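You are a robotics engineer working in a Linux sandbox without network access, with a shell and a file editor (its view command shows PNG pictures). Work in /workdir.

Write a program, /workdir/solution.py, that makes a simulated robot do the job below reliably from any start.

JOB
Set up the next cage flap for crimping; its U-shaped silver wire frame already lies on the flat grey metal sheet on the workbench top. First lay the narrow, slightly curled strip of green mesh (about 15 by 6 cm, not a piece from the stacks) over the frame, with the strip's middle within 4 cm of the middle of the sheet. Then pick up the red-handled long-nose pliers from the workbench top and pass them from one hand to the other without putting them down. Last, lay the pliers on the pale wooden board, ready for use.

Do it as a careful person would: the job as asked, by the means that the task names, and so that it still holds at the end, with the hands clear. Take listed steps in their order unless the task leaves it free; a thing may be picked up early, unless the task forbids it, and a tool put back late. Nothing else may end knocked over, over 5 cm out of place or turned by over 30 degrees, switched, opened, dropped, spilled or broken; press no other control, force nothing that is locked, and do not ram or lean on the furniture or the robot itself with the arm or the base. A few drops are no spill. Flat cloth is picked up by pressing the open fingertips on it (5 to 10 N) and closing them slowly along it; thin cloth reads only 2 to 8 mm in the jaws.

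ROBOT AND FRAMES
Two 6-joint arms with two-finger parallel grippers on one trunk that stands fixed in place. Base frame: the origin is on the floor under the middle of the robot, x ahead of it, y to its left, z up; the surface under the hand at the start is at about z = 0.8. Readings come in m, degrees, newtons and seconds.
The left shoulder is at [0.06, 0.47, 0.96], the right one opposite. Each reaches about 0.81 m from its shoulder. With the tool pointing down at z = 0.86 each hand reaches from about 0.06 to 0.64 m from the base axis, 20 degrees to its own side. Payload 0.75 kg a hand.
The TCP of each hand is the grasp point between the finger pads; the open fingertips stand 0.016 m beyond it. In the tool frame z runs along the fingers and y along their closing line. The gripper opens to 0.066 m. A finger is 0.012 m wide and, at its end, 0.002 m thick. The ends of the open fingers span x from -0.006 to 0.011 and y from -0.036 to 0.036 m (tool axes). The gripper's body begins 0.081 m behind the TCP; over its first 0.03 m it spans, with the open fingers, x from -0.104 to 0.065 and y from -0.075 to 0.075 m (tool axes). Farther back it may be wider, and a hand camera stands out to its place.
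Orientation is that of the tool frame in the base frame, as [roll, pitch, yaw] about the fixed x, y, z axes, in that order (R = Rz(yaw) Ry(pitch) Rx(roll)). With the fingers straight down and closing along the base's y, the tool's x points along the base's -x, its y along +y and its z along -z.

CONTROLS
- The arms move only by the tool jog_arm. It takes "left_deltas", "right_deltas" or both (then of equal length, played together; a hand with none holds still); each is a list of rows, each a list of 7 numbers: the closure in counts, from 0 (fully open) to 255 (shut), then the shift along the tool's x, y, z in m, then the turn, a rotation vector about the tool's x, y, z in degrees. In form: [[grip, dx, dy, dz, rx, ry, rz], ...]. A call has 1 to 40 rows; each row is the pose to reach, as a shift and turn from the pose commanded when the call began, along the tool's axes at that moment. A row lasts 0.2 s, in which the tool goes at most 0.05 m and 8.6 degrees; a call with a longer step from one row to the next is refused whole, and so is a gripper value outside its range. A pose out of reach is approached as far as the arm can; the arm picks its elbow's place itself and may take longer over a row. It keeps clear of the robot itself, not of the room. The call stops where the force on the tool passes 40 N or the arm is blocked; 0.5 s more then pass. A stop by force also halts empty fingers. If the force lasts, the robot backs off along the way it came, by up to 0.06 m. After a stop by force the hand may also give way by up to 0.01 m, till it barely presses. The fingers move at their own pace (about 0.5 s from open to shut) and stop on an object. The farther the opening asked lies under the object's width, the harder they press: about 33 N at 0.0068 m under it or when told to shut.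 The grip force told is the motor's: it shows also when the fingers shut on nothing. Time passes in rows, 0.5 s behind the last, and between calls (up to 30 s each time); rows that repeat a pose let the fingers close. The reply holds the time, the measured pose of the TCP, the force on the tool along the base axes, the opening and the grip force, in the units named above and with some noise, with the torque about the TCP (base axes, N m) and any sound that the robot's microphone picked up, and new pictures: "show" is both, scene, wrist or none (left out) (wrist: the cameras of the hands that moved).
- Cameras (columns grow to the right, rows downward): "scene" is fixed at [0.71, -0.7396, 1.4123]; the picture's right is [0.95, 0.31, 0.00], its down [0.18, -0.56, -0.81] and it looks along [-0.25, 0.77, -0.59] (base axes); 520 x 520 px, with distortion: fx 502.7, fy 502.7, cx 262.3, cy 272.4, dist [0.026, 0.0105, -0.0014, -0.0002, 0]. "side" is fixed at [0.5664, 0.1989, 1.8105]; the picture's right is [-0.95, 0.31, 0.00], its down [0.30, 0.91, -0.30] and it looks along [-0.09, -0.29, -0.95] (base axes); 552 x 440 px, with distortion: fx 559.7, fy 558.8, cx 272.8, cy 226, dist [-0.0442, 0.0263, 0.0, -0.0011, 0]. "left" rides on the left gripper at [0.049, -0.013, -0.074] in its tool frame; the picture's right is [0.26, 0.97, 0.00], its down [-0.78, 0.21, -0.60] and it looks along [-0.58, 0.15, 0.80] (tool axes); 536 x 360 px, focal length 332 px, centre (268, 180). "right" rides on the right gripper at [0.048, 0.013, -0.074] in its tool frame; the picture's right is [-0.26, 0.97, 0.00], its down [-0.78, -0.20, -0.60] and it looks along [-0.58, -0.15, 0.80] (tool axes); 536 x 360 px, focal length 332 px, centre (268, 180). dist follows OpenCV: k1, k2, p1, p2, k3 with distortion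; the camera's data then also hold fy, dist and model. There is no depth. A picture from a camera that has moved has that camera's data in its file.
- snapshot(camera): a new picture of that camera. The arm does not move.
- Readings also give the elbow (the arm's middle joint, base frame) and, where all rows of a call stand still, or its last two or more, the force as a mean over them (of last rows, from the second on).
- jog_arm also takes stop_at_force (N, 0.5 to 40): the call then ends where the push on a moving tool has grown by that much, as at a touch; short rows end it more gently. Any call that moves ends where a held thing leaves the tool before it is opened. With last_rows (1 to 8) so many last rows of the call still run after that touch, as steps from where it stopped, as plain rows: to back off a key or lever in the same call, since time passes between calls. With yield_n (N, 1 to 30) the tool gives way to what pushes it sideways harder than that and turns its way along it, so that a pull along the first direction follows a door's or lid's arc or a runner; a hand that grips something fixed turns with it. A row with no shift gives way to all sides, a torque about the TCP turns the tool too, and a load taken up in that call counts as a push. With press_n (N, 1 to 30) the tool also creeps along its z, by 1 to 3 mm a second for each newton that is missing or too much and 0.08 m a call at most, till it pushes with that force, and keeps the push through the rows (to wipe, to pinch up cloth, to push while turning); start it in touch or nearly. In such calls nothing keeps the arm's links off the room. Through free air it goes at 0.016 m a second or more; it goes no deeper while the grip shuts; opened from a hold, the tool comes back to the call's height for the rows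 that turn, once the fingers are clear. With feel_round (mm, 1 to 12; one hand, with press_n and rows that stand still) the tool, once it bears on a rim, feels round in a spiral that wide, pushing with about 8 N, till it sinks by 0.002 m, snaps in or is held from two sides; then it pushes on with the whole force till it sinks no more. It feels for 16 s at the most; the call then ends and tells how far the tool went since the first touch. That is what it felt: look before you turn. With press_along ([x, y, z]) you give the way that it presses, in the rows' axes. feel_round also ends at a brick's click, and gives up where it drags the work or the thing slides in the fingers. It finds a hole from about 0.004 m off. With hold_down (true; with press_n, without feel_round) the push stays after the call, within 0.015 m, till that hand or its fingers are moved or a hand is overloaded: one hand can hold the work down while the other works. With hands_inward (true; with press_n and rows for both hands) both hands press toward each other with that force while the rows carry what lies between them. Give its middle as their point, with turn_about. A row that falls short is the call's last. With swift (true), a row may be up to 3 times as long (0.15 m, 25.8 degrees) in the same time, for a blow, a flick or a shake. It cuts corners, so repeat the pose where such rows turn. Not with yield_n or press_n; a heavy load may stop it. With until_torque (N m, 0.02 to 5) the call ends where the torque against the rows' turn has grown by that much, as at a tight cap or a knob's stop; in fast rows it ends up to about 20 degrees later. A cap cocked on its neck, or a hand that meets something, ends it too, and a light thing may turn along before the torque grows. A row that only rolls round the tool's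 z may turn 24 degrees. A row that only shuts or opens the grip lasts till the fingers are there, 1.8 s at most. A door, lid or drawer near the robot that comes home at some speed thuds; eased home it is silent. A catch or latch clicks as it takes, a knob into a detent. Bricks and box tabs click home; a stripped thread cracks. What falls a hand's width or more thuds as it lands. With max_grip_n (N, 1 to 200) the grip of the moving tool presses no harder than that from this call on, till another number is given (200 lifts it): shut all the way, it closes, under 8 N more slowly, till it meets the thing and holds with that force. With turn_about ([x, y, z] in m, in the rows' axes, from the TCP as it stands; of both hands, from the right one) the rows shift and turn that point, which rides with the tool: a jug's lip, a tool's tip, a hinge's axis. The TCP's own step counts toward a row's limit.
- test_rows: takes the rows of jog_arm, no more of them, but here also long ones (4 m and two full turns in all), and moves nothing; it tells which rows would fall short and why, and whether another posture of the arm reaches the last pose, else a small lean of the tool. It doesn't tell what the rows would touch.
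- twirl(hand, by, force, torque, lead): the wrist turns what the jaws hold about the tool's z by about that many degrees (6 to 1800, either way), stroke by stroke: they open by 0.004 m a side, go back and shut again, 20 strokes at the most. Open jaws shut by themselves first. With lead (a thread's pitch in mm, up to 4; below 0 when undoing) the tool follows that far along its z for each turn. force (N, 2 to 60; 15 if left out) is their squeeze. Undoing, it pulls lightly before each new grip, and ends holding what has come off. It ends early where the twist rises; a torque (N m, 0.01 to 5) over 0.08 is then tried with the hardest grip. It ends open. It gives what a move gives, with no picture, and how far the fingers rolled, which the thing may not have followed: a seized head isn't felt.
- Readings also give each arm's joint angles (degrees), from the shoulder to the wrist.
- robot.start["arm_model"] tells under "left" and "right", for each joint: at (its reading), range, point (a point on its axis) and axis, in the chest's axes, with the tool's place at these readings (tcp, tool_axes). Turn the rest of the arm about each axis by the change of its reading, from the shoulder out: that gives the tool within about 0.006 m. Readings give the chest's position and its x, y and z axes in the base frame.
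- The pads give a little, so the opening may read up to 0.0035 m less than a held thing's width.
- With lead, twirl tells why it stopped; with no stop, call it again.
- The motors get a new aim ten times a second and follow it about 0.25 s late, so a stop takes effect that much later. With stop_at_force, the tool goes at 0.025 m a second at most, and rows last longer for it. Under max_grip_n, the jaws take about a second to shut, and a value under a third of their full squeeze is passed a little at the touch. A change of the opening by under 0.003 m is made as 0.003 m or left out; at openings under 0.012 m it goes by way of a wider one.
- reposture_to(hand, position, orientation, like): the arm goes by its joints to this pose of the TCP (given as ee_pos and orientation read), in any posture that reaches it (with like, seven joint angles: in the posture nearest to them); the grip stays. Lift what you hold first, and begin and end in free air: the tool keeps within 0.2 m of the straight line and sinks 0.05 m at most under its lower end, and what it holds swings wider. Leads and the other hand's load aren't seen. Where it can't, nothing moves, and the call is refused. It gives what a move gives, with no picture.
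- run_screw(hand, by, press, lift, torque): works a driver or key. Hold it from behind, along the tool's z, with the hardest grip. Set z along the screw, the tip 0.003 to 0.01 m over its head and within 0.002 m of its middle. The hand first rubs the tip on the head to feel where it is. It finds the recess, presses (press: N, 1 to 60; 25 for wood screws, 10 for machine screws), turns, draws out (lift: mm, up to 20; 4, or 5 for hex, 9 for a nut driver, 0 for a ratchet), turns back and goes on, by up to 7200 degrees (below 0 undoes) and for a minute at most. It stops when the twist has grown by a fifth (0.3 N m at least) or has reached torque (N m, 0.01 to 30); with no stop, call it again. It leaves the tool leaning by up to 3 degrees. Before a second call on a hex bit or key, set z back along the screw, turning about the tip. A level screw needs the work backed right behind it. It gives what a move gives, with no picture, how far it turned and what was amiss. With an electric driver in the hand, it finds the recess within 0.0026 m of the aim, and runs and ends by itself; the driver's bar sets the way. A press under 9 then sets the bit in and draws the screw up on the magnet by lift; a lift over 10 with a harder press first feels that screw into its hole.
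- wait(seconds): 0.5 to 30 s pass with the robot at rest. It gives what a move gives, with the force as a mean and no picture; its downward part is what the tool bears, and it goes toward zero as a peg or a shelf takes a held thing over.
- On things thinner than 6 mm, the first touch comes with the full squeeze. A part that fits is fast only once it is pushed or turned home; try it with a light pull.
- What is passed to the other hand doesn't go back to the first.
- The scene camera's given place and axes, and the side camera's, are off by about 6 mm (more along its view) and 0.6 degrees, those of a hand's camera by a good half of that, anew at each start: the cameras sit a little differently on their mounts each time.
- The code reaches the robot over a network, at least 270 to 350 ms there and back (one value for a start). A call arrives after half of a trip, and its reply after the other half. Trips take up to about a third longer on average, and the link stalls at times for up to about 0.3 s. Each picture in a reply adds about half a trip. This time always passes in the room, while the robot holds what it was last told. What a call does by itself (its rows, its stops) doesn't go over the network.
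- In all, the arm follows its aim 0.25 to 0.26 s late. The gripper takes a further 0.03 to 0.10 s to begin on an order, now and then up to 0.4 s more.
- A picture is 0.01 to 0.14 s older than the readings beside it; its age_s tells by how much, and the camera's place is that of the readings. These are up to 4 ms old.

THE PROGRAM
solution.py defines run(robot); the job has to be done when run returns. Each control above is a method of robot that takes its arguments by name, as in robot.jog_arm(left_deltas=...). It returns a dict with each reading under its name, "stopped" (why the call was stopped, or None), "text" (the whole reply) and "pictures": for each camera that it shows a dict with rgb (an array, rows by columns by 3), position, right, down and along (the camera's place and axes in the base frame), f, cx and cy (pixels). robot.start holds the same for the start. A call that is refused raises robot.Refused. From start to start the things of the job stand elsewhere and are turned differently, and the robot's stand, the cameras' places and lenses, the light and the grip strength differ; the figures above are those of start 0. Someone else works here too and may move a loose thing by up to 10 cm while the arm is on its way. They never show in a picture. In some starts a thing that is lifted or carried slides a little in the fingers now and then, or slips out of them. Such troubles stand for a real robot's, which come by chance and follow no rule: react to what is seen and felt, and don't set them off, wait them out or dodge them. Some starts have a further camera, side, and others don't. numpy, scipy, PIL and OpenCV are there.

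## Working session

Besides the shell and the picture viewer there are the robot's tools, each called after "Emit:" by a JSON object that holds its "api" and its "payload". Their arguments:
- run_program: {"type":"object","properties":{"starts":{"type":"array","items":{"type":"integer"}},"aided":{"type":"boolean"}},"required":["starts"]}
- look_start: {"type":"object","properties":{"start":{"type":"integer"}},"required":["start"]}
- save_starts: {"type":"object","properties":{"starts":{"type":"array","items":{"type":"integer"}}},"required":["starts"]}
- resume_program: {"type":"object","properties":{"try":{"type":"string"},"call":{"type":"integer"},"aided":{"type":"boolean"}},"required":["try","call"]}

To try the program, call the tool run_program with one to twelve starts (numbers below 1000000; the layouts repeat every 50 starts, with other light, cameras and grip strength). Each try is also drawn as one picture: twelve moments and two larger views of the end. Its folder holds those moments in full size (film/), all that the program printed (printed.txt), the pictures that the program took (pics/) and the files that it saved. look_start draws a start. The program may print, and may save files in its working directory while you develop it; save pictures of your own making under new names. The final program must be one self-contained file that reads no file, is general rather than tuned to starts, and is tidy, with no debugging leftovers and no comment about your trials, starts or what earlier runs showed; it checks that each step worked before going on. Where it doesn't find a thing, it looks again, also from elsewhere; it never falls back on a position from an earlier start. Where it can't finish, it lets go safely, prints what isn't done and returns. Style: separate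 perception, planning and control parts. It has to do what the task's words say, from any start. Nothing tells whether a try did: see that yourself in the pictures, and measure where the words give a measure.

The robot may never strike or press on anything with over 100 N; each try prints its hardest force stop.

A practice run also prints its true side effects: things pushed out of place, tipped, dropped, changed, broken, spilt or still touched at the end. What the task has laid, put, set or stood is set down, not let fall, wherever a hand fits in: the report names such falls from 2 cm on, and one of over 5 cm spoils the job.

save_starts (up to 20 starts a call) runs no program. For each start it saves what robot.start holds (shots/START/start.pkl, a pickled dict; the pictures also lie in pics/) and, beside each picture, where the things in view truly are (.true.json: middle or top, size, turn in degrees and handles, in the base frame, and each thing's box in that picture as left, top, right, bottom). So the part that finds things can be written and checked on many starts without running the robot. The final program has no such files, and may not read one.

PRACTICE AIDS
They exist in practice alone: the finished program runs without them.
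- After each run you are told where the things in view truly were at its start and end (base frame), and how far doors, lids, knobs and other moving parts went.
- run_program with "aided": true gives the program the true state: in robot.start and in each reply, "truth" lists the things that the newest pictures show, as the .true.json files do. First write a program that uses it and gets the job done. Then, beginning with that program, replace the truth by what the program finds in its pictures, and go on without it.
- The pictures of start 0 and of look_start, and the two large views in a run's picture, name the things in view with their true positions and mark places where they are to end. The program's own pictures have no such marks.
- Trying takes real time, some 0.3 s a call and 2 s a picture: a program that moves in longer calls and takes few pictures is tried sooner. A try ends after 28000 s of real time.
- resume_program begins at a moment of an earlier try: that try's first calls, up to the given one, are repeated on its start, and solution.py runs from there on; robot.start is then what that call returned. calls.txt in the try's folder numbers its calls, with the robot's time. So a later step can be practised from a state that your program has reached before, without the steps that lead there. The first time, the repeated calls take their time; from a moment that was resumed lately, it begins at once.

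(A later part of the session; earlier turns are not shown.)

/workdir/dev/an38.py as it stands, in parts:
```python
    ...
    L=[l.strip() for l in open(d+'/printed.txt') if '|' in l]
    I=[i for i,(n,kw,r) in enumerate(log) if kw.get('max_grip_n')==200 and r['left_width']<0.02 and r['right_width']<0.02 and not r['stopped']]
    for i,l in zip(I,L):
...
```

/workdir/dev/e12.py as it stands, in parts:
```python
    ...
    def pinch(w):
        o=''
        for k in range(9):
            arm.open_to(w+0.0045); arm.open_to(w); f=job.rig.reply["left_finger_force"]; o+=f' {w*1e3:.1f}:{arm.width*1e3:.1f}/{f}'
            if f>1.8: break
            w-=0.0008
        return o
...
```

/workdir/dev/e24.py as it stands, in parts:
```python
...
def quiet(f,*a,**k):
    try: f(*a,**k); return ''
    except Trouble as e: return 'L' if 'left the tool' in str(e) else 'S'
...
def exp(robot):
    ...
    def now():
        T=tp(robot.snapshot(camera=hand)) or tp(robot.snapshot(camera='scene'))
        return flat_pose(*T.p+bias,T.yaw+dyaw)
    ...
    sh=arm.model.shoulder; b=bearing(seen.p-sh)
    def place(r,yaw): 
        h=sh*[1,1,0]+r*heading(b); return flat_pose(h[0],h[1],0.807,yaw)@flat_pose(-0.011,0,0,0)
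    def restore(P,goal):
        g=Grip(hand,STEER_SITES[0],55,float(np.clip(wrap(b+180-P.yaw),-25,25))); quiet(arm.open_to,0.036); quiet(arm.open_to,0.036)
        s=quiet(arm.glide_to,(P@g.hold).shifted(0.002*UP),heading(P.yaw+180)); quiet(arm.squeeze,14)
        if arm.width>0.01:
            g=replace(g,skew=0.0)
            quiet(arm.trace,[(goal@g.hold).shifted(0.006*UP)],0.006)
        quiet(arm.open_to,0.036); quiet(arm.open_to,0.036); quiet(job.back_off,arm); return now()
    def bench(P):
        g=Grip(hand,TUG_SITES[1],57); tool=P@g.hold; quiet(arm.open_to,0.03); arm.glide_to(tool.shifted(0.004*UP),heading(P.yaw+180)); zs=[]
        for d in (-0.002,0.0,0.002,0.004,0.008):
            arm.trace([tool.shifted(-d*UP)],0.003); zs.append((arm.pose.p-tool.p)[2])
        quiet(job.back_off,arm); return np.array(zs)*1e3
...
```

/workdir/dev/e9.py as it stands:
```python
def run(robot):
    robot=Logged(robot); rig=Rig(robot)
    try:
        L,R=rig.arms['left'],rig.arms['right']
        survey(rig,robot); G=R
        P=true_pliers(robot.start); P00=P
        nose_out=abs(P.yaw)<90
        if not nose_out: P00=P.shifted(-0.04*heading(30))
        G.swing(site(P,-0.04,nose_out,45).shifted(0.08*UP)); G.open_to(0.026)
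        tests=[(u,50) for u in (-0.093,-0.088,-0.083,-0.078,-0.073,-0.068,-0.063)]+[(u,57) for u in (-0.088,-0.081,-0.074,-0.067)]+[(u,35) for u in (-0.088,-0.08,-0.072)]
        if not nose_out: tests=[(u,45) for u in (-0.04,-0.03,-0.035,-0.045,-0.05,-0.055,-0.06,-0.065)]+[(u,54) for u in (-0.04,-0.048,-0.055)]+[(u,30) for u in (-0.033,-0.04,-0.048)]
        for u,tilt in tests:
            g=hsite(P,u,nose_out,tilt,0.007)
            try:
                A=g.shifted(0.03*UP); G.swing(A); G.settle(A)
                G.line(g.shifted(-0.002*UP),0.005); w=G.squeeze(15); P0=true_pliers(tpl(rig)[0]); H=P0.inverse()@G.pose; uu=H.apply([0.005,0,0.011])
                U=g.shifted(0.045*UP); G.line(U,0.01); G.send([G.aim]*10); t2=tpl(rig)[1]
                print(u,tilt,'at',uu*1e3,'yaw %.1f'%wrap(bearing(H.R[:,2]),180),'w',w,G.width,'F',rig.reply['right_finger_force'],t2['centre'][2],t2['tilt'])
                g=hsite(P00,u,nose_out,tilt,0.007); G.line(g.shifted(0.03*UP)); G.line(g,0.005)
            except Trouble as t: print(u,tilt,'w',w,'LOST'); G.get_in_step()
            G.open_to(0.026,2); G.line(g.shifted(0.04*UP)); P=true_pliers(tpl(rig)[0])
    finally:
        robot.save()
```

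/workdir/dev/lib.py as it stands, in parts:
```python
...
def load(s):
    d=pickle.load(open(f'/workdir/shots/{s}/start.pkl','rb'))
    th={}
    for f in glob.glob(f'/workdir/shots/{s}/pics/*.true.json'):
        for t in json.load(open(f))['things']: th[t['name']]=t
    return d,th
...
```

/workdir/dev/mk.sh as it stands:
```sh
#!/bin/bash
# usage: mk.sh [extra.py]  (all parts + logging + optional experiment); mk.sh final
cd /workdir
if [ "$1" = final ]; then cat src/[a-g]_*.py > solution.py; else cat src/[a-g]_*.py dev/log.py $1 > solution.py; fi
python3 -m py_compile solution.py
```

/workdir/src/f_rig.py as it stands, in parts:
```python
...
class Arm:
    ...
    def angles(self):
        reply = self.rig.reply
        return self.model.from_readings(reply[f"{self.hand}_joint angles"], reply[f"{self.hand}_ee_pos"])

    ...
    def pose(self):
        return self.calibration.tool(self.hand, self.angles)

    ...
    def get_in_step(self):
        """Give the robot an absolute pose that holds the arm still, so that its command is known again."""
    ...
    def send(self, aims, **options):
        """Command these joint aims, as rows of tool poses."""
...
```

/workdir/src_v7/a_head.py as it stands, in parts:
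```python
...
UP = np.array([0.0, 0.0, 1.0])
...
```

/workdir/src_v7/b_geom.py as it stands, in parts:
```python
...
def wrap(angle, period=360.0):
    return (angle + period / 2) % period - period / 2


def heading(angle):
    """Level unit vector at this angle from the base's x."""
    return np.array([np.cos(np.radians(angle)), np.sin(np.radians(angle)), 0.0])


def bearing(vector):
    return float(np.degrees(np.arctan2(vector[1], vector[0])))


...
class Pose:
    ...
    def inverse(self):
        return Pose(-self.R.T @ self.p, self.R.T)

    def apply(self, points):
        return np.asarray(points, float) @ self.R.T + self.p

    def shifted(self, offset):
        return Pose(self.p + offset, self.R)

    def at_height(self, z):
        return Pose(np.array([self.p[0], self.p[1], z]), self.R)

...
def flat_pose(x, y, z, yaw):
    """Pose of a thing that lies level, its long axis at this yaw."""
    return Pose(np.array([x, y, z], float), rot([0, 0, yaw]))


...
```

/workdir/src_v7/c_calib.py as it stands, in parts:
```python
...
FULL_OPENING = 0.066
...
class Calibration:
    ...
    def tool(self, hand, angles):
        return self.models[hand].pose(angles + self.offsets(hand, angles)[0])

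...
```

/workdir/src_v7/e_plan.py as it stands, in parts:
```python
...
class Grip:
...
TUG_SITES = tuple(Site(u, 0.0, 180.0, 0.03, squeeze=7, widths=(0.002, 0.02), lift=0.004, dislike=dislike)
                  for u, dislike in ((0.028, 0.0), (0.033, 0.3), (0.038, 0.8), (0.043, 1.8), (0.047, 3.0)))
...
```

```bash
cd /workdir; python3 - <<'E'
s=open('dev/e24.py').read()
s=s[:s.index('    def bench(P):')]
s=s.replace("g=replace(g,skew=0.0)\n","g=replace(g,skew=0.0); quiet(arm.trace,[(goal@g.hold).shifted(0.006*UP)],0.006)\n")
s+='''    def pinch(force,width):
        arm.get_in_step(); arm.closure=int(round(255*(1-width/FULL_OPENING))); arm.send([arm.aim]*7,max_grip_n=force)
    def radius(P): return np.linalg.norm((P.apply([0.05,0,0])-sh)[:2])
    home=place(0.735,b+180); P=restore(P,home)
    for k in range(24):
        r=np.linalg.norm((P.apply([0.011,0,0])-sh)[:2])
        if r>0.775: print('lost',r,file=out); break
        if k%3==2:
            P=restore(P,place(0.73,b+180+rng.choice([-1,1])*rng.uniform(20,45)))
            tip=P.apply([0.05,0,0]); pivot=P.apply([-0.04,0,0]); turn=wrap(bearing(sh-pivot)-P.yaw); side=np.sign(turn)
            G=flat_pose(*pivot,P.yaw+turn)@flat_pose(0.04,0,0,0)
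            u=0.044; lift=rng.uniform(0.0005,0.003); keep=[0.0,0.5][(k//3)%2]
            h=Grip(hand,replace(TUG_SITES[0],u=u),57).hold
            rad=heading(bearing(tip-sh))
            start=(flat_pose(*tip,bearing(-rad))@flat_pose(-0.05,0,0,0)@h).shifted(lift*UP)
            end=(G@flat_pose(-keep*(radius(P)-radius(G)),side*0.012,0,0)@h).shifted((lift+0.001)*UP)
            quiet(arm.open_to,0.03); quiet(arm.open_to,0.03)
            s0=quiet(arm.glide_to,start,rad); Q=now(); z1=arm.pose.p[2]-start.p[2]
            s1=quiet(arm.trace,[end],0.006); z2=arm.pose.p[2]-end.p[2]; quiet(job.back_off,arm); R=now()
            print(f'SWEEP turn {turn:.0f} keep {keep} lift {lift*1e3:.1f} {s0}{s1} z {z1*1e3:.1f} {z2*1e3:.1f} early {(Q.p-P.p)[:2]*1e3} turned {wrap(R.yaw-P.yaw):.0f} left {wrap(bearing(sh-R.p)-R.yaw):.0f} gain {(radius(P)-radius(R))*1e3:.0f} of {(radius(P)-radius(G))*1e3:.0f}',file=out,flush=True)
            P=R; continue
        if r>0.752 or r<0.715 or abs(wrap(P.yaw-b-180))>12 or abs(bearing(P.p-sh)-b)>4: P=restore(P,home)
        u,force,dz=rng.choice([0.042,0.047]),[7,12][k%3],rng.uniform(0.002,0.006)
        g=Grip(hand,replace(TUG_SITES[0],u=u),57,0); tool=(P@g.hold).shifted(dz*UP)
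        quiet(arm.open_to,0.03); quiet(arm.open_to,0.03)
        s0=quiet(arm.glide_to,tool,heading(P.yaw+180))
        s1=quiet(pinch,force,0.005); w=arm.width; z2=arm.pose.p[2]-tool.p[2]+dz; Q=now(); d=(P.inverse()@Q)
        o=f'F{force:02d} h{z2*1e3:.1f} u{u*1e3:.0f} {s0}{s1} w{w*1e3:.1f} f{job.rig.reply[hand+"_finger_force"]} d {d.p[0]*1e3:.0f},{d.p[1]*1e3:.0f},{d.yaw:.0f}'
        a=arm.pose; s2=quiet(arm.trace,[a.shifted(0.025*heading(P.yaw)+0.002*UP)],0.005); R=now(); d=Q.inverse()@R
        o+=f' | {s2} w{arm.width*1e3:.1f} dz{(arm.pose.p-a.p)[2]*1e3:.0f} pull {d.p[0]*1e3:.0f}'
        quiet(arm.open_to,0.03); quiet(arm.open_to,0.03); quiet(job.back_off,arm)
        P=now(); print(o,file=out,flush=True)
'''
open('dev/e33.py','w').write(s)
E
dev/mk.sh dev/e33.py
```

```text
(no output)
```

Emit:
{"api": "run_program", "payload": {"starts": [28,30], "aided": true}}

```text
start 28: the program ran to its end; ended at 1072 s after 532 calls; force stops 0; side effects: none; picture: runs/061_start28/film.png
truly, at the start (base frame, m): curled fifteen by six centimetre mesh panel middle [0.29, -0.032, 0.807], turned -14.0 degrees; zinc sheet middle [0.41, -0.23, 0.801], turned -90.0 degrees; long-nose pliers middle [0.673, -0.063, 0.807], turned -179.0 degrees; cage base board middle [0.38, 0.15, 0.807], turned 0.0 degrees; wire frame middle [0.451, -0.209, 0.803], turned -90.0 degrees; finished mesh flap middle [0.597, 0.294, 0.822], turned 138.0 degrees; finished mesh flap middle [0.596, 0.302, 0.829], turned 138.0 degrees; finished mesh flap middle [0.601, 0.296, 0.825], turned 137.0 degrees; finished mesh flap middle [0.594, 0.294, 0.812], turned 136.0 degrees; finished mesh flap middle [0.602, 0.304, 0.836], turned 139.0 degrees; finished mesh flap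 middle [0.59, 0.3, 0.815], turned 135.0 degrees; finished mesh flap middle [0.597, 0.306, 0.832], turned 134.0 degrees; finished mesh flap middle [0.592, 0.296, 0.808], turned 137.0 degrees; finished mesh flap middle [0.591, 0.298, 0.802], turned 131.0 degrees; finished mesh flap middle [0.591, 0.311, 0.819], turned 131.0 degrees; finished mesh flap middle [0.593, 0.299, 0.805], turned 133.0 degrees
truly, at the end (base frame, m): curled fifteen by six centimetre mesh panel middle [0.29, -0.032, 0.807], turned -14.0 degrees; zinc sheet middle [0.41, -0.23, 0.801], turned -90.0 degrees; long-nose pliers middle [0.736, -0.036, 0.807], turned -152.0 degrees; cage base board middle [0.38, 0.15, 0.807], turned 0.0 degrees; long-nose pliers handle middle [0.743, -0.005, 0.807], turned to 0.1 degrees (shut 0.0, open 30.0); row of wire tips middle [0.742, 0.09, 0.847], turned to -0.0 degrees (shut 0.0, open 120.0); row of wire tips middle [0.742, 0.09, 0.845], turned to -0.0 degrees (shut 0.0, open 120.0); row of wire tips middle [0.741, 0.091, 0.843], turned to -0.0 degrees (shut 0.0, open 120.0); row of wire tips middle [0.741, 0.091, 0.841], turned to -0.0 degrees (shut 0.0, open 120.0); row of wire tips middle [0.741, 0.091, 0.837], turned to -0.0 degrees (shut 0.0, open 120.0); row of wire tips middle [0.742, 0.09, 0.836], turned to -0.0 degrees (shut 0.0, open 120.0); row of wire tips middle [0.742, 0.091, 0.839], turned to -0.0 degrees (shut 0.0, open 120.0); row of wire tips middle [0.74, 0.091, 0.834], turned to -0.0 degrees (shut 0.0, open 120.0); row of wire tips middle [0.742, 0.09, 0.83], turned to -0.0 degrees (shut 0.0, open 120.0); row of wire tips middle [0.742, 0.091, 0.832], turned to -0.0 degrees (shut 0.0, open 120.0); row of wire ends middle [0.742, 0.095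, 0.847], turned to -0.0 degrees (shut 0.0, open 100.0)
truly, parts that move: row of wire ends turns from 0 (shut) to 100 (open) degrees: -0 at the start, -0 to -0 on the way, -0 at the end; row of wire tips turns from 0 (shut) to 120 (open) degrees: -0 at the start, -0 to -0 on the way, -0 at the end; row of wire ends turns from 0 (shut) to 100 (open) degrees: 0 at the start, 0 to 0 on the way, 0 at the end; row of wire tips turns from 0 (shut) to 120 (open) degrees: -0 at the start, -0 to -0 on the way, -0 at the end; long-nose pliers handle turns from 0 (shut) to 30 (open) degrees: 0 at the start, 0 to 0.1 on the way, 0.1 at the end; row of wire tips turns from 0 (shut) to 120 (open) degrees: -0 at the start, -0 to -0 on the way, -0 at the end; row of wire tips turns from 0 (shut) to 120 (open) degrees: -0 at the start, -0 to -0 on the way, -0 at the end; row of wire tips turns from 0 (shut) to 120 (open) degrees: -0 at the start, -0 to -0 on the way, -0 at the end

start 30: the program ran to its end; ended at 1437 s after 729 calls; force stops 1, the hardest at 40 N; side effects: nose pliers was dragged, not carried; picture: runs/061_start30/film.png
truly, at the start (base frame, m): curled fifteen by six centimetre mesh panel middle [0.362, -0.005, 0.807], turned 154.0 degrees; zinc sheet middle [0.41, -0.23, 0.801], turned -90.0 degrees; long-nose pliers middle [0.672, -0.121, 0.807], turned -177.0 degrees; cage base board middle [0.356, 0.197, 0.807], turned 95.0 degrees; wire frame middle [0.451, -0.209, 0.803], turned -90.0 degrees; bottle cap middle [0.589, -0.431, 0.995], turned -70.0 degrees; water bottle middle [0.589, -0.431, 0.899], turned -70.0 degrees
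truly, at the end (base frame, m): curled fifteen by six centimetre mesh panel middle [0.362, -0.005, 0.807], turned 154.0 degrees; zinc sheet middle [0.41, -0.23, 0.801], turned -90.0 degrees; long-nose pliers middle [0.696, -0.074, 0.807], turned -118.0 degrees; cage base board middle [0.356, 0.197, 0.807], turned 95.0 degrees; long-nose pliers handle middle [0.727, -0.067, 0.807], turned to -0.0 degrees (shut 0.0, open 30.0); wire frame middle [0.451, -0.209, 0.803], turned -90.0 degrees; row of wire tips middle [0.742, 0.09, 0.847], turned to -0.0 degrees (shut 0.0, open 120.0); row of wire tips middle [0.742, 0.09, 0.845], turned to -0.0 degrees (shut 0.0, open 120.0); row of wire tips middle [0.741, 0.091, 0.843], turned to -0.0 degrees (shut 0.0, open 120.0); row of wire tips middle [0.741, 0.091, 0.841], turned to -0.0 degrees (shut 0.0, open 120.0); row of wire tips middle [0.741, 0.09, 0.837], turned to -0.0 degrees (shut 0.0, open 120.0); row of wire tips middle [0.742, 0.09, 0.836], turned to -0.0 degrees (shut 0.0, open 120.0); row of wire tips middle [0.742, 0.091, 0.839], turned to -0.0 degrees (shut 0.0, open 120.0); row of wire tips middle [0.742, 0.09, 0.83], turned to -0.0 degrees (shut 0.0, open 120.0); row of wire tips middle [0.742, 0.091, 0.832], turned to -0.0 degrees (shut 0.0, open 120.0); row of wire tips middle [0.743, 0.09, 0.828], turned to -0.0 degrees (shut 0.0, open 120.0)
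truly, parts that move: row of wire tips turns from 0 (shut) to 120 (open) degrees: -0 at the start, -0 to -0 on the way, -0 at the end; row of wire tips turns from 0 (shut) to 120 (open) degrees: -0 at the start, -0 to -0 on the way, -0 at the end; row of wire tips turns from 0 (shut) to 120 (open) degrees: -0 at the start, -0 to -0 on the way, -0 at the end; row of wire tips turns from 0 (shut) to 120 (open) degrees: -0 at the start, -0 to -0 on the way, -0 at the end; long-nose pliers handle turns from 0 (shut) to 30 (open) degrees: 0 at the start, 0 to 0 on the way, -0 at the end; row of wire tips turns from 0 (shut) to 120 (open) degrees: -0 at the start, -0 to -0 on the way, -0 at the end; row of wire tips turns from 0 (shut) to 120 (open) degrees: -0 at the start, -0 to -0 on the way, -0 at the end; row of wire tips turns from 0 (shut) to 120 (open) degrees: -0 at the start, -0 to -0 on the way, -0 at the end
```

```bash
cd /workdir; for r in runs/061*; do echo $r; sort $r/table.txt; done
```

```text
runs/061_start28
F07 h1.5 u42  w5.8 f0.1 d -16,1,1 |  w5.8 dz3 pull 0
F07 h1.9 u47  w7.0 f4.8 d 0,0,0 |  w7.0 dz1 pull 25
F07 h2.4 u47  w7.0 f11.2 d -0,-2,-2 |  w6.4 dz3 pull 22
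F07 h2.7 u42  w9.0 f9.3 d -0,-2,-2 |  w8.6 dz4 pull 24
F07 h3.4 u42 S w7.7 f13.0 d -0,-2,-2 | S w7.7 dz-1 pull -0
F07 h6.1 u42  w8.0 f7.7 d -1,-2,-2 |  w7.4 dz3 pull 22
F12 h2.1 u47  w6.4 f5.1 d -2,-1,-1 |  w6.4 dz4 pull 25
F12 h2.3 u47  w6.1 f24.0 d -3,-3,-0 |  w6.1 dz1 pull 25
F12 h2.7 u47  w6.1 f21.5 d -3,-3,-0 |  w6.1 dz4 pull 23
F12 h3.1 u47  w5.4 f20.9 d -4,-2,-1 |  w5.1 dz1 pull 23
F12 h3.9 u42  w4.8 f0.1 d -14,2,3 |  w4.8 dz1 pull 0
F12 h5.8 u47  w3.8 f0.1 d -2,-3,-3 | S w3.8 dz0 pull 0
SWEEP turn -22 keep 0.0 lift 2.4 S z -0.4 -3.7 early [0. 0.] turned -22 left -0 gain 4 of 8
SWEEP turn -28 keep 0.0 lift 0.7  z -0.5 1.5 early [-0.7  1.5] turned -42 left 15 gain 20 of 12
SWEEP turn -30 keep 0.5 lift 1.9  z -1.1 -0.2 early [0. 0.] turned -28 left -1 gain 10 of 13
SWEEP turn -32 keep 0.5 lift 2.4  z -0.9 0.9 early [ 5.6 -0.2] turned -21 left -11 gain 5 of 16
SWEEP turn 23 keep 0.0 lift 0.9 SS z 0.3 -4.1 early [0. 0.] turned 0 left 24 gain 0 of 8
SWEEP turn 4 keep 0.5 lift 1.8  z -0.3 -0.6 early [7.7 5.3] turned 1 left 3 gain -10 of 0
lost 0.7754124267017501
runs/061_start30
F07 h1.9 u42  w8.1 f12.9 d 0,0,-0 |  w8.1 dz11 pull 22
F07 h2.4 u42  w8.4 f13.0 d -1,-0,-0 |  w8.4 dz2 pull 25
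F07 h2.5 u42  w8.1 f17.5 d 0,0,-0 |  w8.1 dz4 pull 23
F07 h2.7 u47  w7.0 f7.2 d -1,1,1 |  w7.0 dz1 pull 24
F07 h3.4 u42  w8.4 f16.4 d 0,0,-0 |  w8.4 dz3 pull 23
F07 h3.5 u42  w8.1 f10.5 d -1,1,1 |  w8.1 dz3 pull 23
F07 h3.7 u47  w6.4 f15.0 d 0,0,0 |  w6.4 dz2 pull 24
F07 h5.2 u42  w7.8 f17.5 d 0,-0,-1 | S w7.8 dz0 pull -0
F12 h0.3 u42 S w6.4 f21.8 d -1,-1,-1 | S w6.4 dz-1 pull 1
F12 h2.3 u47  w6.7 f19.8 d -1,-1,-1 |  w6.7 dz2 pull 25
F12 h2.5 u42  w8.7 f11.0 d 0,0,-0 | S w8.7 dz6 pull 12
F12 h3.2 u42  w8.1 f18.9 d 0,0,-0 |  w7.8 dz1 pull 24
F12 h4.5 u47  w6.4 f22.2 d 0,-0,-1 |  w6.4 dz2 pull 25
F12 h4.8 u42  w8.4 f17.8 d 0,2,2 |  w8.4 dz4 pull 21
F12 h5.2 u42  w4.6 f0.0 d 0,0,0 |  w4.6 dz18 pull 0
F12 h6.1 u42  w7.8 f18.9 d -1,1,-0 |  w7.8 dz2 pull 24
SWEEP turn -19 keep 0.0 lift 1.2 S z -0.6 1.7 early [0. 0.] turned 0 left -20 gain 0 of 5
SWEEP turn -22 keep 0.0 lift 2.2 S z 0.1 -2.6 early [0. 0.] turned -19 left -2 gain 4 of 7
SWEEP turn -24 keep 0.0 lift 1.4 SS z 11.3 3.8 early [0. 0.] turned 0 left -26 gain 0 of 9
SWEEP turn -28 keep 0.0 lift 2.1 S z -0.5 -2.5 early [0. 0.] turned 0 left -30 gain 0 of 12
SWEEP turn -30 keep 0.5 lift 1.4 S z -3.6 -4.0 early [0. 0.] turned 0 left -32 gain 0 of 14
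SWEEP turn -31 keep 0.5 lift 2.9 S z 27.2 -1.8 early [0. 0.] turned 0 left -33 gain 0 of 14
SWEEP turn 25 keep 0.5 lift 2.4 S z -1.1 -6.2 early [0. 0.] turned 0 left 26 gain 0 of 9
SWEEP turn 29 keep 0.5 lift 1.2 SS z 24.1 23.9 early [0. 0.] turned 0 left 31 gain 0 of 13
```

```bash
cd /workdir; grep -h '!' runs/061*/notes.txt | sed 's/^ *! [0-9]* //' | cut -c1-230 | sed 's/[0-9.]\+/N/g' | sort | uniq -c | sort -rn | head; grep -B3 -A2 RAISED runs/061_start30/notes.txt | cut -c1-200 | head -50
```

```text
    363 jog_arm ['stops so far: N']
     98 jog_arm ['stops so far: N, the hardest at N N']
      6 jog_arm ["right hand out of reach, approached as far as the arm can: row N (row N: the arm can't take that pose from this posture; short by N m and N degrees)"]
      5 reposture_to ['stops so far: N']
      4 reposture_to ['stops so far: N, the hardest at N N']
      2 jog_arm ['stops so far: N', 'stopped in row N (right hand): the arm was blocked; the commanded pose is now the measured one']
      2 jog_arm ['right hand out of reach, approached as far as the arm can: row N (row N: joint N, N at its end (N is at the shoulder); short by N m and N degrees)']
      1 jog_arm ['stops so far: N, the hardest at N N', 'stopped in row N (right hand): the force on the tool passed its limit at N N (the readings are from after the stop); the commanded pose is now the measured one']
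      1 jog_arm ['right hand out of reach, approached as far as the arm can: row N (row N: joint N, N at its end (N is at the shoulder); short by N m and N degrees)', 'stops so far: N, the hardest at N N']
      1 jog_arm ['right hand out of reach, approached as far as the arm can: row N (row N: joint N at its end (N is at the shoulder); short by N m and N degrees)']
40 trace [1] 0.004 -> None err [ 0.9 -0.4 -0.6] dz -0.4 0.3 F [-15.8, -4.4, 8.7] e67 p5
41 squeeze 14 -> None w14.8 z819.2
   ! 42 jog_arm ["right hand out of reach, approached as far as the arm can: row 3 (row 3: the arm can't take that pose from this posture; short by 0.003 m and 1.0 degrees)"]
42 trace [1] 0.006 RAISED the right hand was stopped: out of reach
44 trace [1] 0.006 -> None err [ 4.  -0.3 -0. ] dz -3.2 0.6 F [-25.7, -14.1, 5.2] e42 p14
47 trace [2] 0.008 -> None err [4.  0.4 3.3] dz -5.1 0.4 F [22.1, 12.4, -8.1] e56 p13
--
54 trace [1] 0.004 -> None err [-0.1 -0.1 -0.9] dz 0.6 0.5 F [-13.6, -17.9, 5.8] e64 p4
55 trace [1] 0.004 -> None err [0.9 0.3 0.2] dz -0.9 0.3 F [-12.1, -18.3, 7.1] e61 p4
56 trace [1] 0.004 -> None err [-1.   0.7 -0.4] dz 1.1 0.4 F [-10.5, -22.4, 7.3] e59 p3
58 trace [1] 0.005 RAISED a move of the right hand was refused: row 3 steps farther than a row can; nothing moved
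63 trace [2] 0.008 -> None err [17.9 -1.7  1.1] dz -15.6 4.8 F [17.5, 11.8, -9.3] e70 p-3
68 swing (0.642,-0.134,0.843 y-151 t57) -> None err [-15.   -8.1  -0.7] dz 13.0 4.3 F [0.1, -1.5, 4.9] e66 p-4
--
103 trace [1] 0.004 -> None err [-0.5  0.6  0.6] dz 0.1 0.8 F [-17.8, -12.1, 6.7] e62 p4
104 trace [1] 0.004 -> None err [0.4 0.4 0.4] dz -0.6 0.3 F [-7.5, -24.5, 7.9] e60 p3
   ! 106 jog_arm ['right hand out of reach, approached as far as the arm can: row 4 (row 4: joint 4, 6 at its end (1 is at the shoulder); short by 0.007 m and 1.0 degrees)']
106 trace [1] 0.006 RAISED the right hand was stopped: out of reach
108 trace [2] 0.008 -> None err [4.4 0.5 2. ] dz -4.8 0.5 F [14.9, 13.6, -9.6] e72 p3
112 swing (0.672,-0.128,0.843 y-150 t55) -> None err [ 2.7 -0.5  0.3] dz -2.4 0.5 F [-18.1, -10.2, 4.1] e55 p9
--
161 trace [1] 0.004 -> None err [-0.1  0.4 -0.6] dz 0.4 1.1 F [-19.6, -8.5, 5.6] e63 p4
162 trace [1] 0.004 -> None err [0.4 0.5 0.4] dz -0.6 0.2 F [-20.7, -8.7, 5.5] e60 p3
   ! 163 jog_arm ["right hand out of reach, approached as far as the arm can: row 2 (row 2: the arm can't take that pose from this posture; short by 0.008 m and 3.0 degrees)"]
163 trace [1] 0.004 RAISED the right hand was stopped: out of reach
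   ! 167 jog_arm ["right hand out of reach, approached as far as the arm can: row 1 (row 1: the arm can't take that pose from this posture; short by 0.01 m and 3.0 degrees)"]
167 trace [1] 0.005 RAISED the right hand was stopped: out of reach
172 trace [2] 0.008 -> None err [18.1  3.3  1. ] dz -15.4 4.7 F [19.6, 7.9, -8.6] e70 p-5
176 swing (0.672,-0.115,0.843 y-150 t55) -> None err [2.4 0.2 0.9] dz -2.5 0.5 F [-21.6, -13.9, 3.9] e52 p11
--
196 trace [1] 0.004 -> None err [-0.3 -0.4  0.6] dz -0.1 1.9 F [-20.9, -8.1, 5.6] e60 p3
197 trace [1] 0.004 -> None err [ 6.  -1.4 -2.6] dz -3.6 3.4 F [-16.4, -7.3, 6.4] e57 p-2
   ! 199 jog_arm ['right hand out of reach, approached as far as the arm can: row 5 (row 5: joint 4, 6 at its end (1 is at the shoulder); short by 0.006 m and 1.0 degrees)']
199 trace [1] 0.006 RAISED the right hand was stopped: out of reach
201 trace [2] 0.008 -> None err [17.6  2.3  1.1] dz -14.2 4.5 F [18.7, 10.4, -7.7] e68 p-13
205 swing (0.679,-0.130,0.843 y-143 t55) -> None err [ 1.7 -0.3  0.9] dz -1.9 0.3 F [-20.5, -6.5, 5.8] e52 p15
--
287 trace [1] 0.004 -> None err [-0.  -1.  -0.2] dz 0.1 1.6 F [-20.3, -9.0, 6.0] e62 p4
288 trace [1] 0.004 -> None err [ 0.5 -0.3  0. ] dz -0.5 1.6 F [-19.1, -6.0, 6.0] e59 p2
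   ! 290 jog_arm ["right hand out of reach, approached as far as the arm can: row 1 (row 1: the arm can't take that pose from this posture; short by 0.014 m and 2.0 degrees)"]
290 trace [1] 0.006 RAISED the right hand was stopped: out of reach
292 trace [2] 0.008 -> None err [17.5  2.3  1.5] dz -15.4 4.4 F [18.4, 7.7, -8.5] e70 p-4
296 swing (0.675,-0.132,0.843 y-145 t55) -> None err [1.6 0.9 0.9] dz -1.8 0.3 F [-19.2, -4.9, 7.8] e54 p12
--
366 trace [1] 0.006 -> None err [4.4 1.4 1. ] dz -4.2 1.3 F [-26.4, -21.5, 6.7] e23 p44
369 trace [2] 0.008 -> None err [ 4.7 -0.5  2.2] dz -5.1 1.2 F [25.3, 20.0, -7.5] e39 p44
374 swing (0.632,-0.117,0.842 y-148 t57) -> None err [-0.2 -1.6  0.2] dz 0.1 10.7 F [19.3, 8.5, -11.2] e67 p4
374 trace [1] 0.004 RAISED a move of the right hand was refused: row 9 steps farther than a row can; nothing moved
376 trace [1] 0.006 RAISED a move of the right hand was refused: row 2 steps farther than a row can; nothing moved
377 trace [2] 0.008 RAISED a move of the right hand was refused: row 3 steps farther than a row can; nothing moved
```

```bash
cd /workdir; cat runs/046*/table.txt | grep -E 'k00|bench' | sort | cut -c1-110; echo; cat runs/046*/table.txt | grep k20 | sort | cut -c1-110
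```

```text
F05 h0.2 (was -0.0) u30 k00 #540 S w9.9 d 0,-0,-1 |  w9.3 dz-1 pull 25
F05 h0.9 (was 0.4) u30 k00 #227  w12.8 d -1,-1,0 |  w12.2 dz1 pull 22
F05 h2.1 (was 0.8) u40 k00 #65  w8.6 d -1,-3,-2 |  w7.7 dz21 pull -6
F05 h2.1 (was 2.0) u40 k00 #122  w9.0 d -1,-1,-1 | L w0.0 dz1 pull -21
F05 h2.1 (was 2.4) u30 k00 #287  w12.5 d 0,-0,-1 |  w7.0 dz-2 pull 7
F05 h25.4 (was 25.8) u40 k00 #395  w0.0 d 0,0,0
F05 h3.1 (was 2.0) u40 k00 #206  w8.3 d -1,-3,-2 | S w8.3 dz-1 pull 1
F05 h3.4 (was 3.3) u40 k00 #368  w9.1 d 0,-1,-2 |  w9.0 dz2 pull 21
F05 h3.5 (was 3.5) u30 k00 #283  w11.8 d -0,0,1 |  w11.8 dz1 pull 23
F05 h5.2 (was 4.9) u30 k00 #419  w11.9 d -1,-1,0 |  w11.6 dz-0 pull 24
F05 h50.7 (was 51.4) u40 k00 #325 S w0.8 d 0,0,-0
F05 h6.5 (was 4.7) u30 k00 #161  w11.4 d -2,1,0 |  w11.4 dz-2 pull 24
F05 h6.7 (was 6.7) u30 k00 #333  w11.9 d -0,-2,-2 |  w10.7 dz-1 pull 22
F05 h6.7 (was 6.9) u30 k00 #463 S w5.5 d 0,0,0 | L w0.0 dz-4 pull 2
F05 h7.1 (was 7.7) u40 k00 #588  w8.1 d -1,-1,-1 |  w8.1 dz2 pull 23
F14 h0.2 (was 0.3) u40 k00 #81  w0.0 d 0,-6,-9
F14 h0.8 (was -0.2) u30 k00 #151 S w7.8 d 0,0,0 |  w7.5 dz-1 pull 25
F14 h1.5 (was 1.0) u40 k00 #316 S w8.4 d -0,-1,-1 |  w5.5 dz-2 pull 20
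F14 h2.2 (was 1.9) u40 k00 #253  w8.8 d 0,0,0 |  w8.8 dz0 pull 21
F14 h2.3 (was 2.8) u30 k00 #177  w11.5 d 0,0,0 |  w11.5 dz1 pull 24
F14 h3.5 (was 3.5) u30 k00 #299  w11.8 d -1,-1,0 |  w11.8 dz2 pull 24
F14 h5.2 (was 4.6) u30 k00 #512  w11.6 d 0,0,0 |  w11.3 dz-1 pull 24
F14 h5.7 (was 5.3) u40 k00 #196  w8.1 d -1,-0,-1 |  w8.1 dz1 pull 20
F14 h6.1 (was 6.2) u30 k00 #482  w11.6 d 0,0,0 |  w11.6 dz-1 pull 22
F14 h6.5 (was 5.3) u40 k00 #353  w0.0 d -0,-1,-1
F14 h7.0 (was 6.6) u40 k00 #412  w0.0 d -1,1,2
bench [ 0.8 -0.3 -1.9 -1.8 -2. ] e83
bench [ 6.6 11.   2.   1.1 -1.7] e66

F05 h0.7 (was 1.0) u30 k20 #237  w11.7 d -2,11,-17 |  w11.0 dz-1 pull 22
F05 h2.0 (was 2.4) u30 k20 #168  w11.3 d -3,-12,18 |  w11.0 dz-1 pull 22
F05 h4.6 (was 4.1) u40 k20 #80  w0.0 d -5,-6,1
F05 h4.7 (was 4.4) u30 k20 #120  w0.0 d -2,-5,-3
F05 h4.9 (was 4.5) u40 k20 #398  w0.0 d -0,1,-2
F05 h5.0 (was 4.2) u30 k20 #454  w0.0 d -1,-7,-7
F05 h5.0 (was 4.6) u40 k20 #426  w0.6 d 0,0,-0
F05 h6.4 (was 6.2) u30 k20 #498  w0.0 d -4,-8,-2
F05 h80.1 (was 79.7) u40 k20 #91 S w0.2 d 0,0,0
F14 h-3.1 (was -3.1) u30 k20 #469  w8.3 d -2,-10,18 | L w0.0 dz1 pull -3
F14 h105.1 (was 105.6) u40 k20 #404 S w0.0 d 0,0,0
F14 h2.3 (was 2.3) u40 k20 #604  w7.5 d -1,16,-22 |  w7.0 dz3 pull 20
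F14 h2.3 (was 3.2) u40 k20 #558  w7.0 d -3,-19,22 | L w0.0 dz-1 pull -14
F14 h2.9 (was 3.1) u30 k20 #106  w0.0 d -7,-7,6
F14 h3.9 (was 4.2) u40 k20 #450  w0.0 d -8,-7,3
F14 h4.4 (was 4.0) u30 k20 #364  w10.4 d -2,10,-19 |  w10.4 dz-0 pull 21
F14 h4.4 (was 4.1) u40 k20 #440  w0.0 d -2,1,-0
F14 h4.4 (was 4.2) u40 k20 #384  w0.0 d -3,0,-1
F14 h4.5 (was 5.0) u30 k20 #147  w0.0 d -1,-8,-0
F14 h5.3 (was 4.4) u40 k20 #108  w0.3 d -1,-6,-1
F14 h6.3 (was 6.3) u30 k20 #258  w0.0 d -2,-7,1
F14 h7.1 (was 5.5) u40 k20 #223  w0.0 d 1,-1,-1
```

```bash
cd /workdir; python3 - <<'E'
import pickle
log=pickle.load(open('runs/058_start167/log.pkl','rb'))
for i in (65,66,67): print(i,log[i][2]['right_width'],log[i][2]['right_finger_force'])
s=open('dev/e24.py').read()
s=s[:s.index('    def place(r,yaw)')]
s+='''    def radius(P): return np.linalg.norm((P.apply([0.05,0,0])-sh)[:2])
    r0=radius(P)-0.012
    for k in range(20):
        if radius(P)>r0+0.022: print('lost',file=out); break
        u,dz=(0.045 if k==0 else rng.choice([0.040,0.047])),rng.uniform(0.003,0.005)
        if radius(P)>r0+0.005: u=0.047
        force,under=[(7,0.002),(7,0.0035),(12,0.002),(12,0.0035)][k%4]
        g=Grip(hand,replace(TUG_SITES[0],u=u),57,0); tool=(P@g.hold).shifted(dz*UP)
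        quiet(arm.open_to,0.03); quiet(arm.open_to,0.03)
        s0=quiet(arm.glide_to,tool,heading(P.yaw+180))
        s1=quiet(arm.squeeze,7); w=arm.width; f=job.rig.reply[hand+"_finger_force"]; z2=arm.pose.p[2]-tool.p[2]+dz; Q=now(); d=(P.inverse()@Q)
        o=f'F{force:02d} under {under*1e3:.1f} h{z2*1e3:.1f} u{u*1e3:.0f} e{arm.angles[2]:.0f} {s0}{s1} w{w*1e3:.1f} f{f} d {d.p[0]*1e3:.0f},{d.p[1]*1e3:.0f},{d.yaw:.0f}'
        arm.closure=int(round(255*(1-max(w-under,0)/FULL_OPENING))); s1=quiet(arm.send,[arm.aim]*3,max_grip_n=force); Q=now(); d=(P.inverse()@Q)
        o+=f' | {s1} w{arm.width*1e3:.1f} f{job.rig.reply[hand+"_finger_force"]} d {d.p[0]*1e3:.0f}'
        a=arm.pose; s2=quiet(arm.trace,[a.shifted(0.035*heading(P.yaw)+0.002*UP)],0.005); R=now(); d=Q.inverse()@R
        o+=f' | {s2} w{arm.width*1e3:.1f} f{job.rig.reply[hand+"_finger_force"]} dz{(arm.pose.p-a.p)[2]*1e3:.0f} pull {d.p[0]*1e3:.0f}'
        if d.p[0]>0.015: quiet(arm.trace,[arm.pose.at_height(a.p[2]).shifted(-(r0-radius(R))*heading(P.yaw))],0.005)
        quiet(arm.open_to,0.03); quiet(arm.open_to,0.03); quiet(job.back_off,arm)
        P=now(); print(o,file=out,flush=True)
'''
open('dev/e34.py','w').write(s)
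E
dev/mk.sh dev/e34.py
```

```text
65 0.0296 0.1
66 0.0072 23.0
67 0.0002 0.0
```

Emit:
{"api": "run_program", "payload": {"starts": [167,22], "aided": true}}

```text
start 167: the program ran to its end; ended at 106 s after 51 calls; force stops 0; side effects: nose pliers was dragged, not carried; picture: runs/062_start167/film.png
truly, at the start (base frame, m): curled fifteen by six centimetre mesh panel middle [0.356, -0.019, 0.807], turned 34.0 degrees; zinc sheet middle [0.46, -0.23, 0.801], turned -90.0 degrees; long-nose pliers middle [0.738, 0.008, 0.807], turned -153.0 degrees; cage base board middle [0.43, 0.15, 0.807], turned 0.0 degrees; wire frame middle [0.501, -0.209, 0.803], turned -90.0 degrees
truly, at the end (base frame, m): curled fifteen by six centimetre mesh panel middle [0.356, -0.019, 0.807], turned 34.0 degrees; zinc sheet middle [0.46, -0.23, 0.801], turned -90.0 degrees; long-nose pliers middle [0.78, 0.032, 0.807], turned -155.0 degrees; cage base board middle [0.43, 0.15, 0.807], turned 0.0 degrees; long-nose pliers handle middle [0.809, 0.02, 0.807], turned to -0.0 degrees (shut 0.0, open 30.0); row of wire tips middle [0.791, 0.091, 0.841], turned to -0.0 degrees (shut 0.0, open 120.0); row of wire tips middle [0.791, 0.091, 0.837], turned to -0.0 degrees (shut 0.0, open 120.0); row of wire tips middle [0.792, 0.09, 0.836], turned to -0.0 degrees (shut 0.0, open 120.0); row of wire tips middle [0.79, 0.091, 0.834], turned to -0.0 degrees (shut 0.0, open 120.0); row of wire tips middle [0.792, 0.091, 0.839], turned to -0.0 degrees (shut 0.0, open 120.0); row of wire tips middle [0.792, 0.09, 0.83], turned to -0.0 degrees (shut 0.0, open 120.0); row of wire tips middle [0.792, 0.091, 0.832], turned to -0.0 degrees (shut 0.0,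 open 120.0); row of wire tips middle [0.793, 0.09, 0.828], turned to -0.0 degrees (shut 0.0, open 120.0); row of wire tips middle [0.792, 0.091, 0.826], turned to -0.0 degrees (shut 0.0, open 120.0); row of wire tips middle [0.792, 0.09, 0.824], turned to -0.0 degrees (shut 0.0, open 120.0); row of wire ends middle [0.792, 0.094, 0.836], turned to -0.0 degrees (shut 0.0, open 100.0)
truly, parts that move: long-nose pliers handle turns from 0 (shut) to 30 (open) degrees: 0 at the start, 0 to 0 on the way, -0 at the end; row of wire tips turns from 0 (shut) to 120 (open) degrees: -0 at the start, -0 to -0 on the way, -0 at the end; row of wire tips turns from 0 (shut) to 120 (open) degrees: -0 at the start, -0 to -0 on the way, -0 at the end; row of wire tips turns from 0 (shut) to 120 (open) degrees: -0 at the start, -0 to -0 on the way, -0 at the end; row of wire tips turns from 0 (shut) to 120 (open) degrees: 0 at the start, 0 to 0 on the way, 0 at the end; row of wire tips turns from 0 (shut) to 120 (open) degrees: -0 at the start, -0 to -0 on the way, -0 at the end; row of wire tips turns from 0 (shut) to 120 (open) degrees: -0 at the start, -0 to -0 on the way, -0 at the end; row of wire ends turns from 0 (shut) to 100 (open) degrees: -0 at the start, -0 to -0 on the way, -0 at the end

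start 22: the program ran to its end; ended at 332 s after 203 calls; force stops 0; side effects: none; picture: runs/062_start22/film.png
truly, at the start (base frame, m): curled fifteen by six centimetre mesh panel middle [0.427, -0.029, 0.807], turned 106.0 degrees; zinc sheet middle [0.46, -0.23, 0.801], turned -90.0 degrees; long-nose pliers middle [0.729, -0.002, 0.807], turned -139.0 degrees; cage base board middle [0.353, 0.202, 0.807], turned -68.0 degrees; wire frame middle [0.501, -0.209, 0.803], turned -90.0 degrees; bottle cap middle [0.639, -0.431, 0.995], turned -70.0 degrees
truly, at the end (base frame, m): curled fifteen by six centimetre mesh panel middle [0.427, -0.029, 0.807], turned 106.0 degrees; zinc sheet middle [0.46, -0.23, 0.801], turned -90.0 degrees; long-nose pliers middle [0.735, 0.018, 0.807], turned -142.0 degrees; cage base board middle [0.353, 0.202, 0.807], turned -68.0 degrees; long-nose pliers handle middle [0.765, 0.013, 0.807], turned to -0.0 degrees (shut 0.0, open 30.0); wire frame middle [0.501, -0.209, 0.803], turned -90.0 degrees; row of wire tips middle [0.792, 0.09, 0.818], turned to 0.0 degrees (shut 0.0, open 120.0); spike stand middle [0.776, 0.133, 0.867], turned -90.0 degrees; mesh square middle [0.791, 0.133, 0.848], turned -90.0 degrees; mesh square middle [0.792, 0.133, 0.846], turned -90.0 degrees; mesh square middle [0.792, 0.133, 0.844], turned -90.0 degrees; mesh square middle [0.792, 0.133, 0.842], turned -90.0 degrees; mesh square middle [0.792, 0.133, 0.838], turned -91.0 degrees; mesh square middle [0.793, 0.132, 0.836], turned -91.0 degrees; mesh square middle [0.793, 0.133, 0.84], turned -90.0 degrees; mesh square middle [0.792, 0.134, 0.834], turned -93.0 degrees
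truly, parts that move: long-nose pliers handle turns from 0 (shut) to 30 (open) degrees: 0 at the start, 0 to 0 on the way, -0 at the end; row of wire tips turns from 0 (shut) to 120 (open) degrees: -0 at the start, -0 to -0 on the way, -0 at the end; row of wire tips turns from 0 (shut) to 120 (open) degrees: -0 at the start, -0 to -0 on the way, -0 at the end; row of wire tips turns from 0 (shut) to 120 (open) degrees: -0 at the start, -0 to -0 on the way, -0 at the end; row of wire tips turns from 0 (shut) to 120 (open) degrees: -0 at the start, -0 to -0 on the way, -0 at the end; row of wire tips turns from 0 (shut) to 120 (open) degrees: -0 at the start, -0 to -0 on the way, -0 at the end; row of wire tips turns from 0 (shut) to 120 (open) degrees: -0 at the start, -0 to -0 on the way, -0 at the end; row of wire tips turns from 0 (shut) to 120 (open) degrees: -0 at the start, -0 to -0 on the way, -0 at the end
```

```bash
cd /workdir; for r in runs/062*; do echo $r; cat $r/table.txt; done
```

```text
runs/062_start167
F07 under 2.0 h4.0 u47 e31  w6.1 f27.3 d -1,1,1 |  w6.1 f26.6 d -1 | L w3.2 f0.1 dz3 pull -47
lost
runs/062_start22
F07 under 2.0 h3.1 u47 e34  w7.3 f14.2 d 0,-0,-1 |  w7.3 f14.5 d 0 |  w6.3 f11.9 dz3 pull 29
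F07 under 3.5 h4.3 u47 e42  w6.7 f13.2 d 0,-0,-1 |  w6.7 f12.8 d 0 |  w6.7 f12.2 dz4 pull 30
F12 under 2.0 h3.2 u47 e42  w7.0 f14.1 d -1,-1,0 |  w7.0 f14.8 d -1 |  w7.0 f14.5 dz4 pull 31
F12 under 3.5 h3.0 u47 e42  w7.0 f13.6 d -1,-2,-1 |  w7.0 f13.3 d -1 | L w4.0 f0.0 dz5 pull -2
F07 under 2.0 h4.5 u40 e36  w8.8 f12.2 d -2,-1,-1 |  w8.8 f12.3 d -2 |  w7.5 f9.2 dz3 pull 28
F07 under 3.5 h4.2 u40 e39  w9.0 f11.0 d -0,-1,-1 |  w9.0 f11.3 d -0 | L w6.3 f0.0 dz3 pull -16
F12 under 2.0 h2.9 u47 e33  w7.3 f11.9 d -0,0,1 |  w7.3 f12.3 d -0 |  w6.5 f10.4 dz4 pull 29
F12 under 3.5 h2.7 u47 e41  w6.5 f15.1 d -2,-1,-1 |  w6.5 f15.1 d -2 |  w5.3 f6.7 dz5 pull 26
F07 under 2.0 h4.2 u40 e38  w9.0 f12.4 d 0,-0,-1 |  w9.0 f11.7 d -0 | L w6.3 f0.1 dz-1 pull -28
lost
```

```bash
cd /workdir; ls; wc -l src/*.py; cat dev/mk.sh
```

```text
__pycache__
dev
dump.py
m1.png
m2.png
pics
runs
shots
solution.py
src
src_v5
src_v6
src_v7
start0
   21 src/a_head.py
  173 src/b_geom.py
  247 src/c_calib.py
  322 src/d_see.py
  278 src/e_plan.py
  218 src/f_rig.py
  453 src/g_job.py
 1712 total
#!/bin/bash
# usage: mk.sh [extra.py]  (all parts + logging + optional experiment); mk.sh final
cd /workdir
if [ "$1" = final ]; then cat src/[a-g]_*.py > solution.py; else cat src/[a-g]_*.py dev/log.py $1 > solution.py; fi
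python3 -m py_compile solution.py
```

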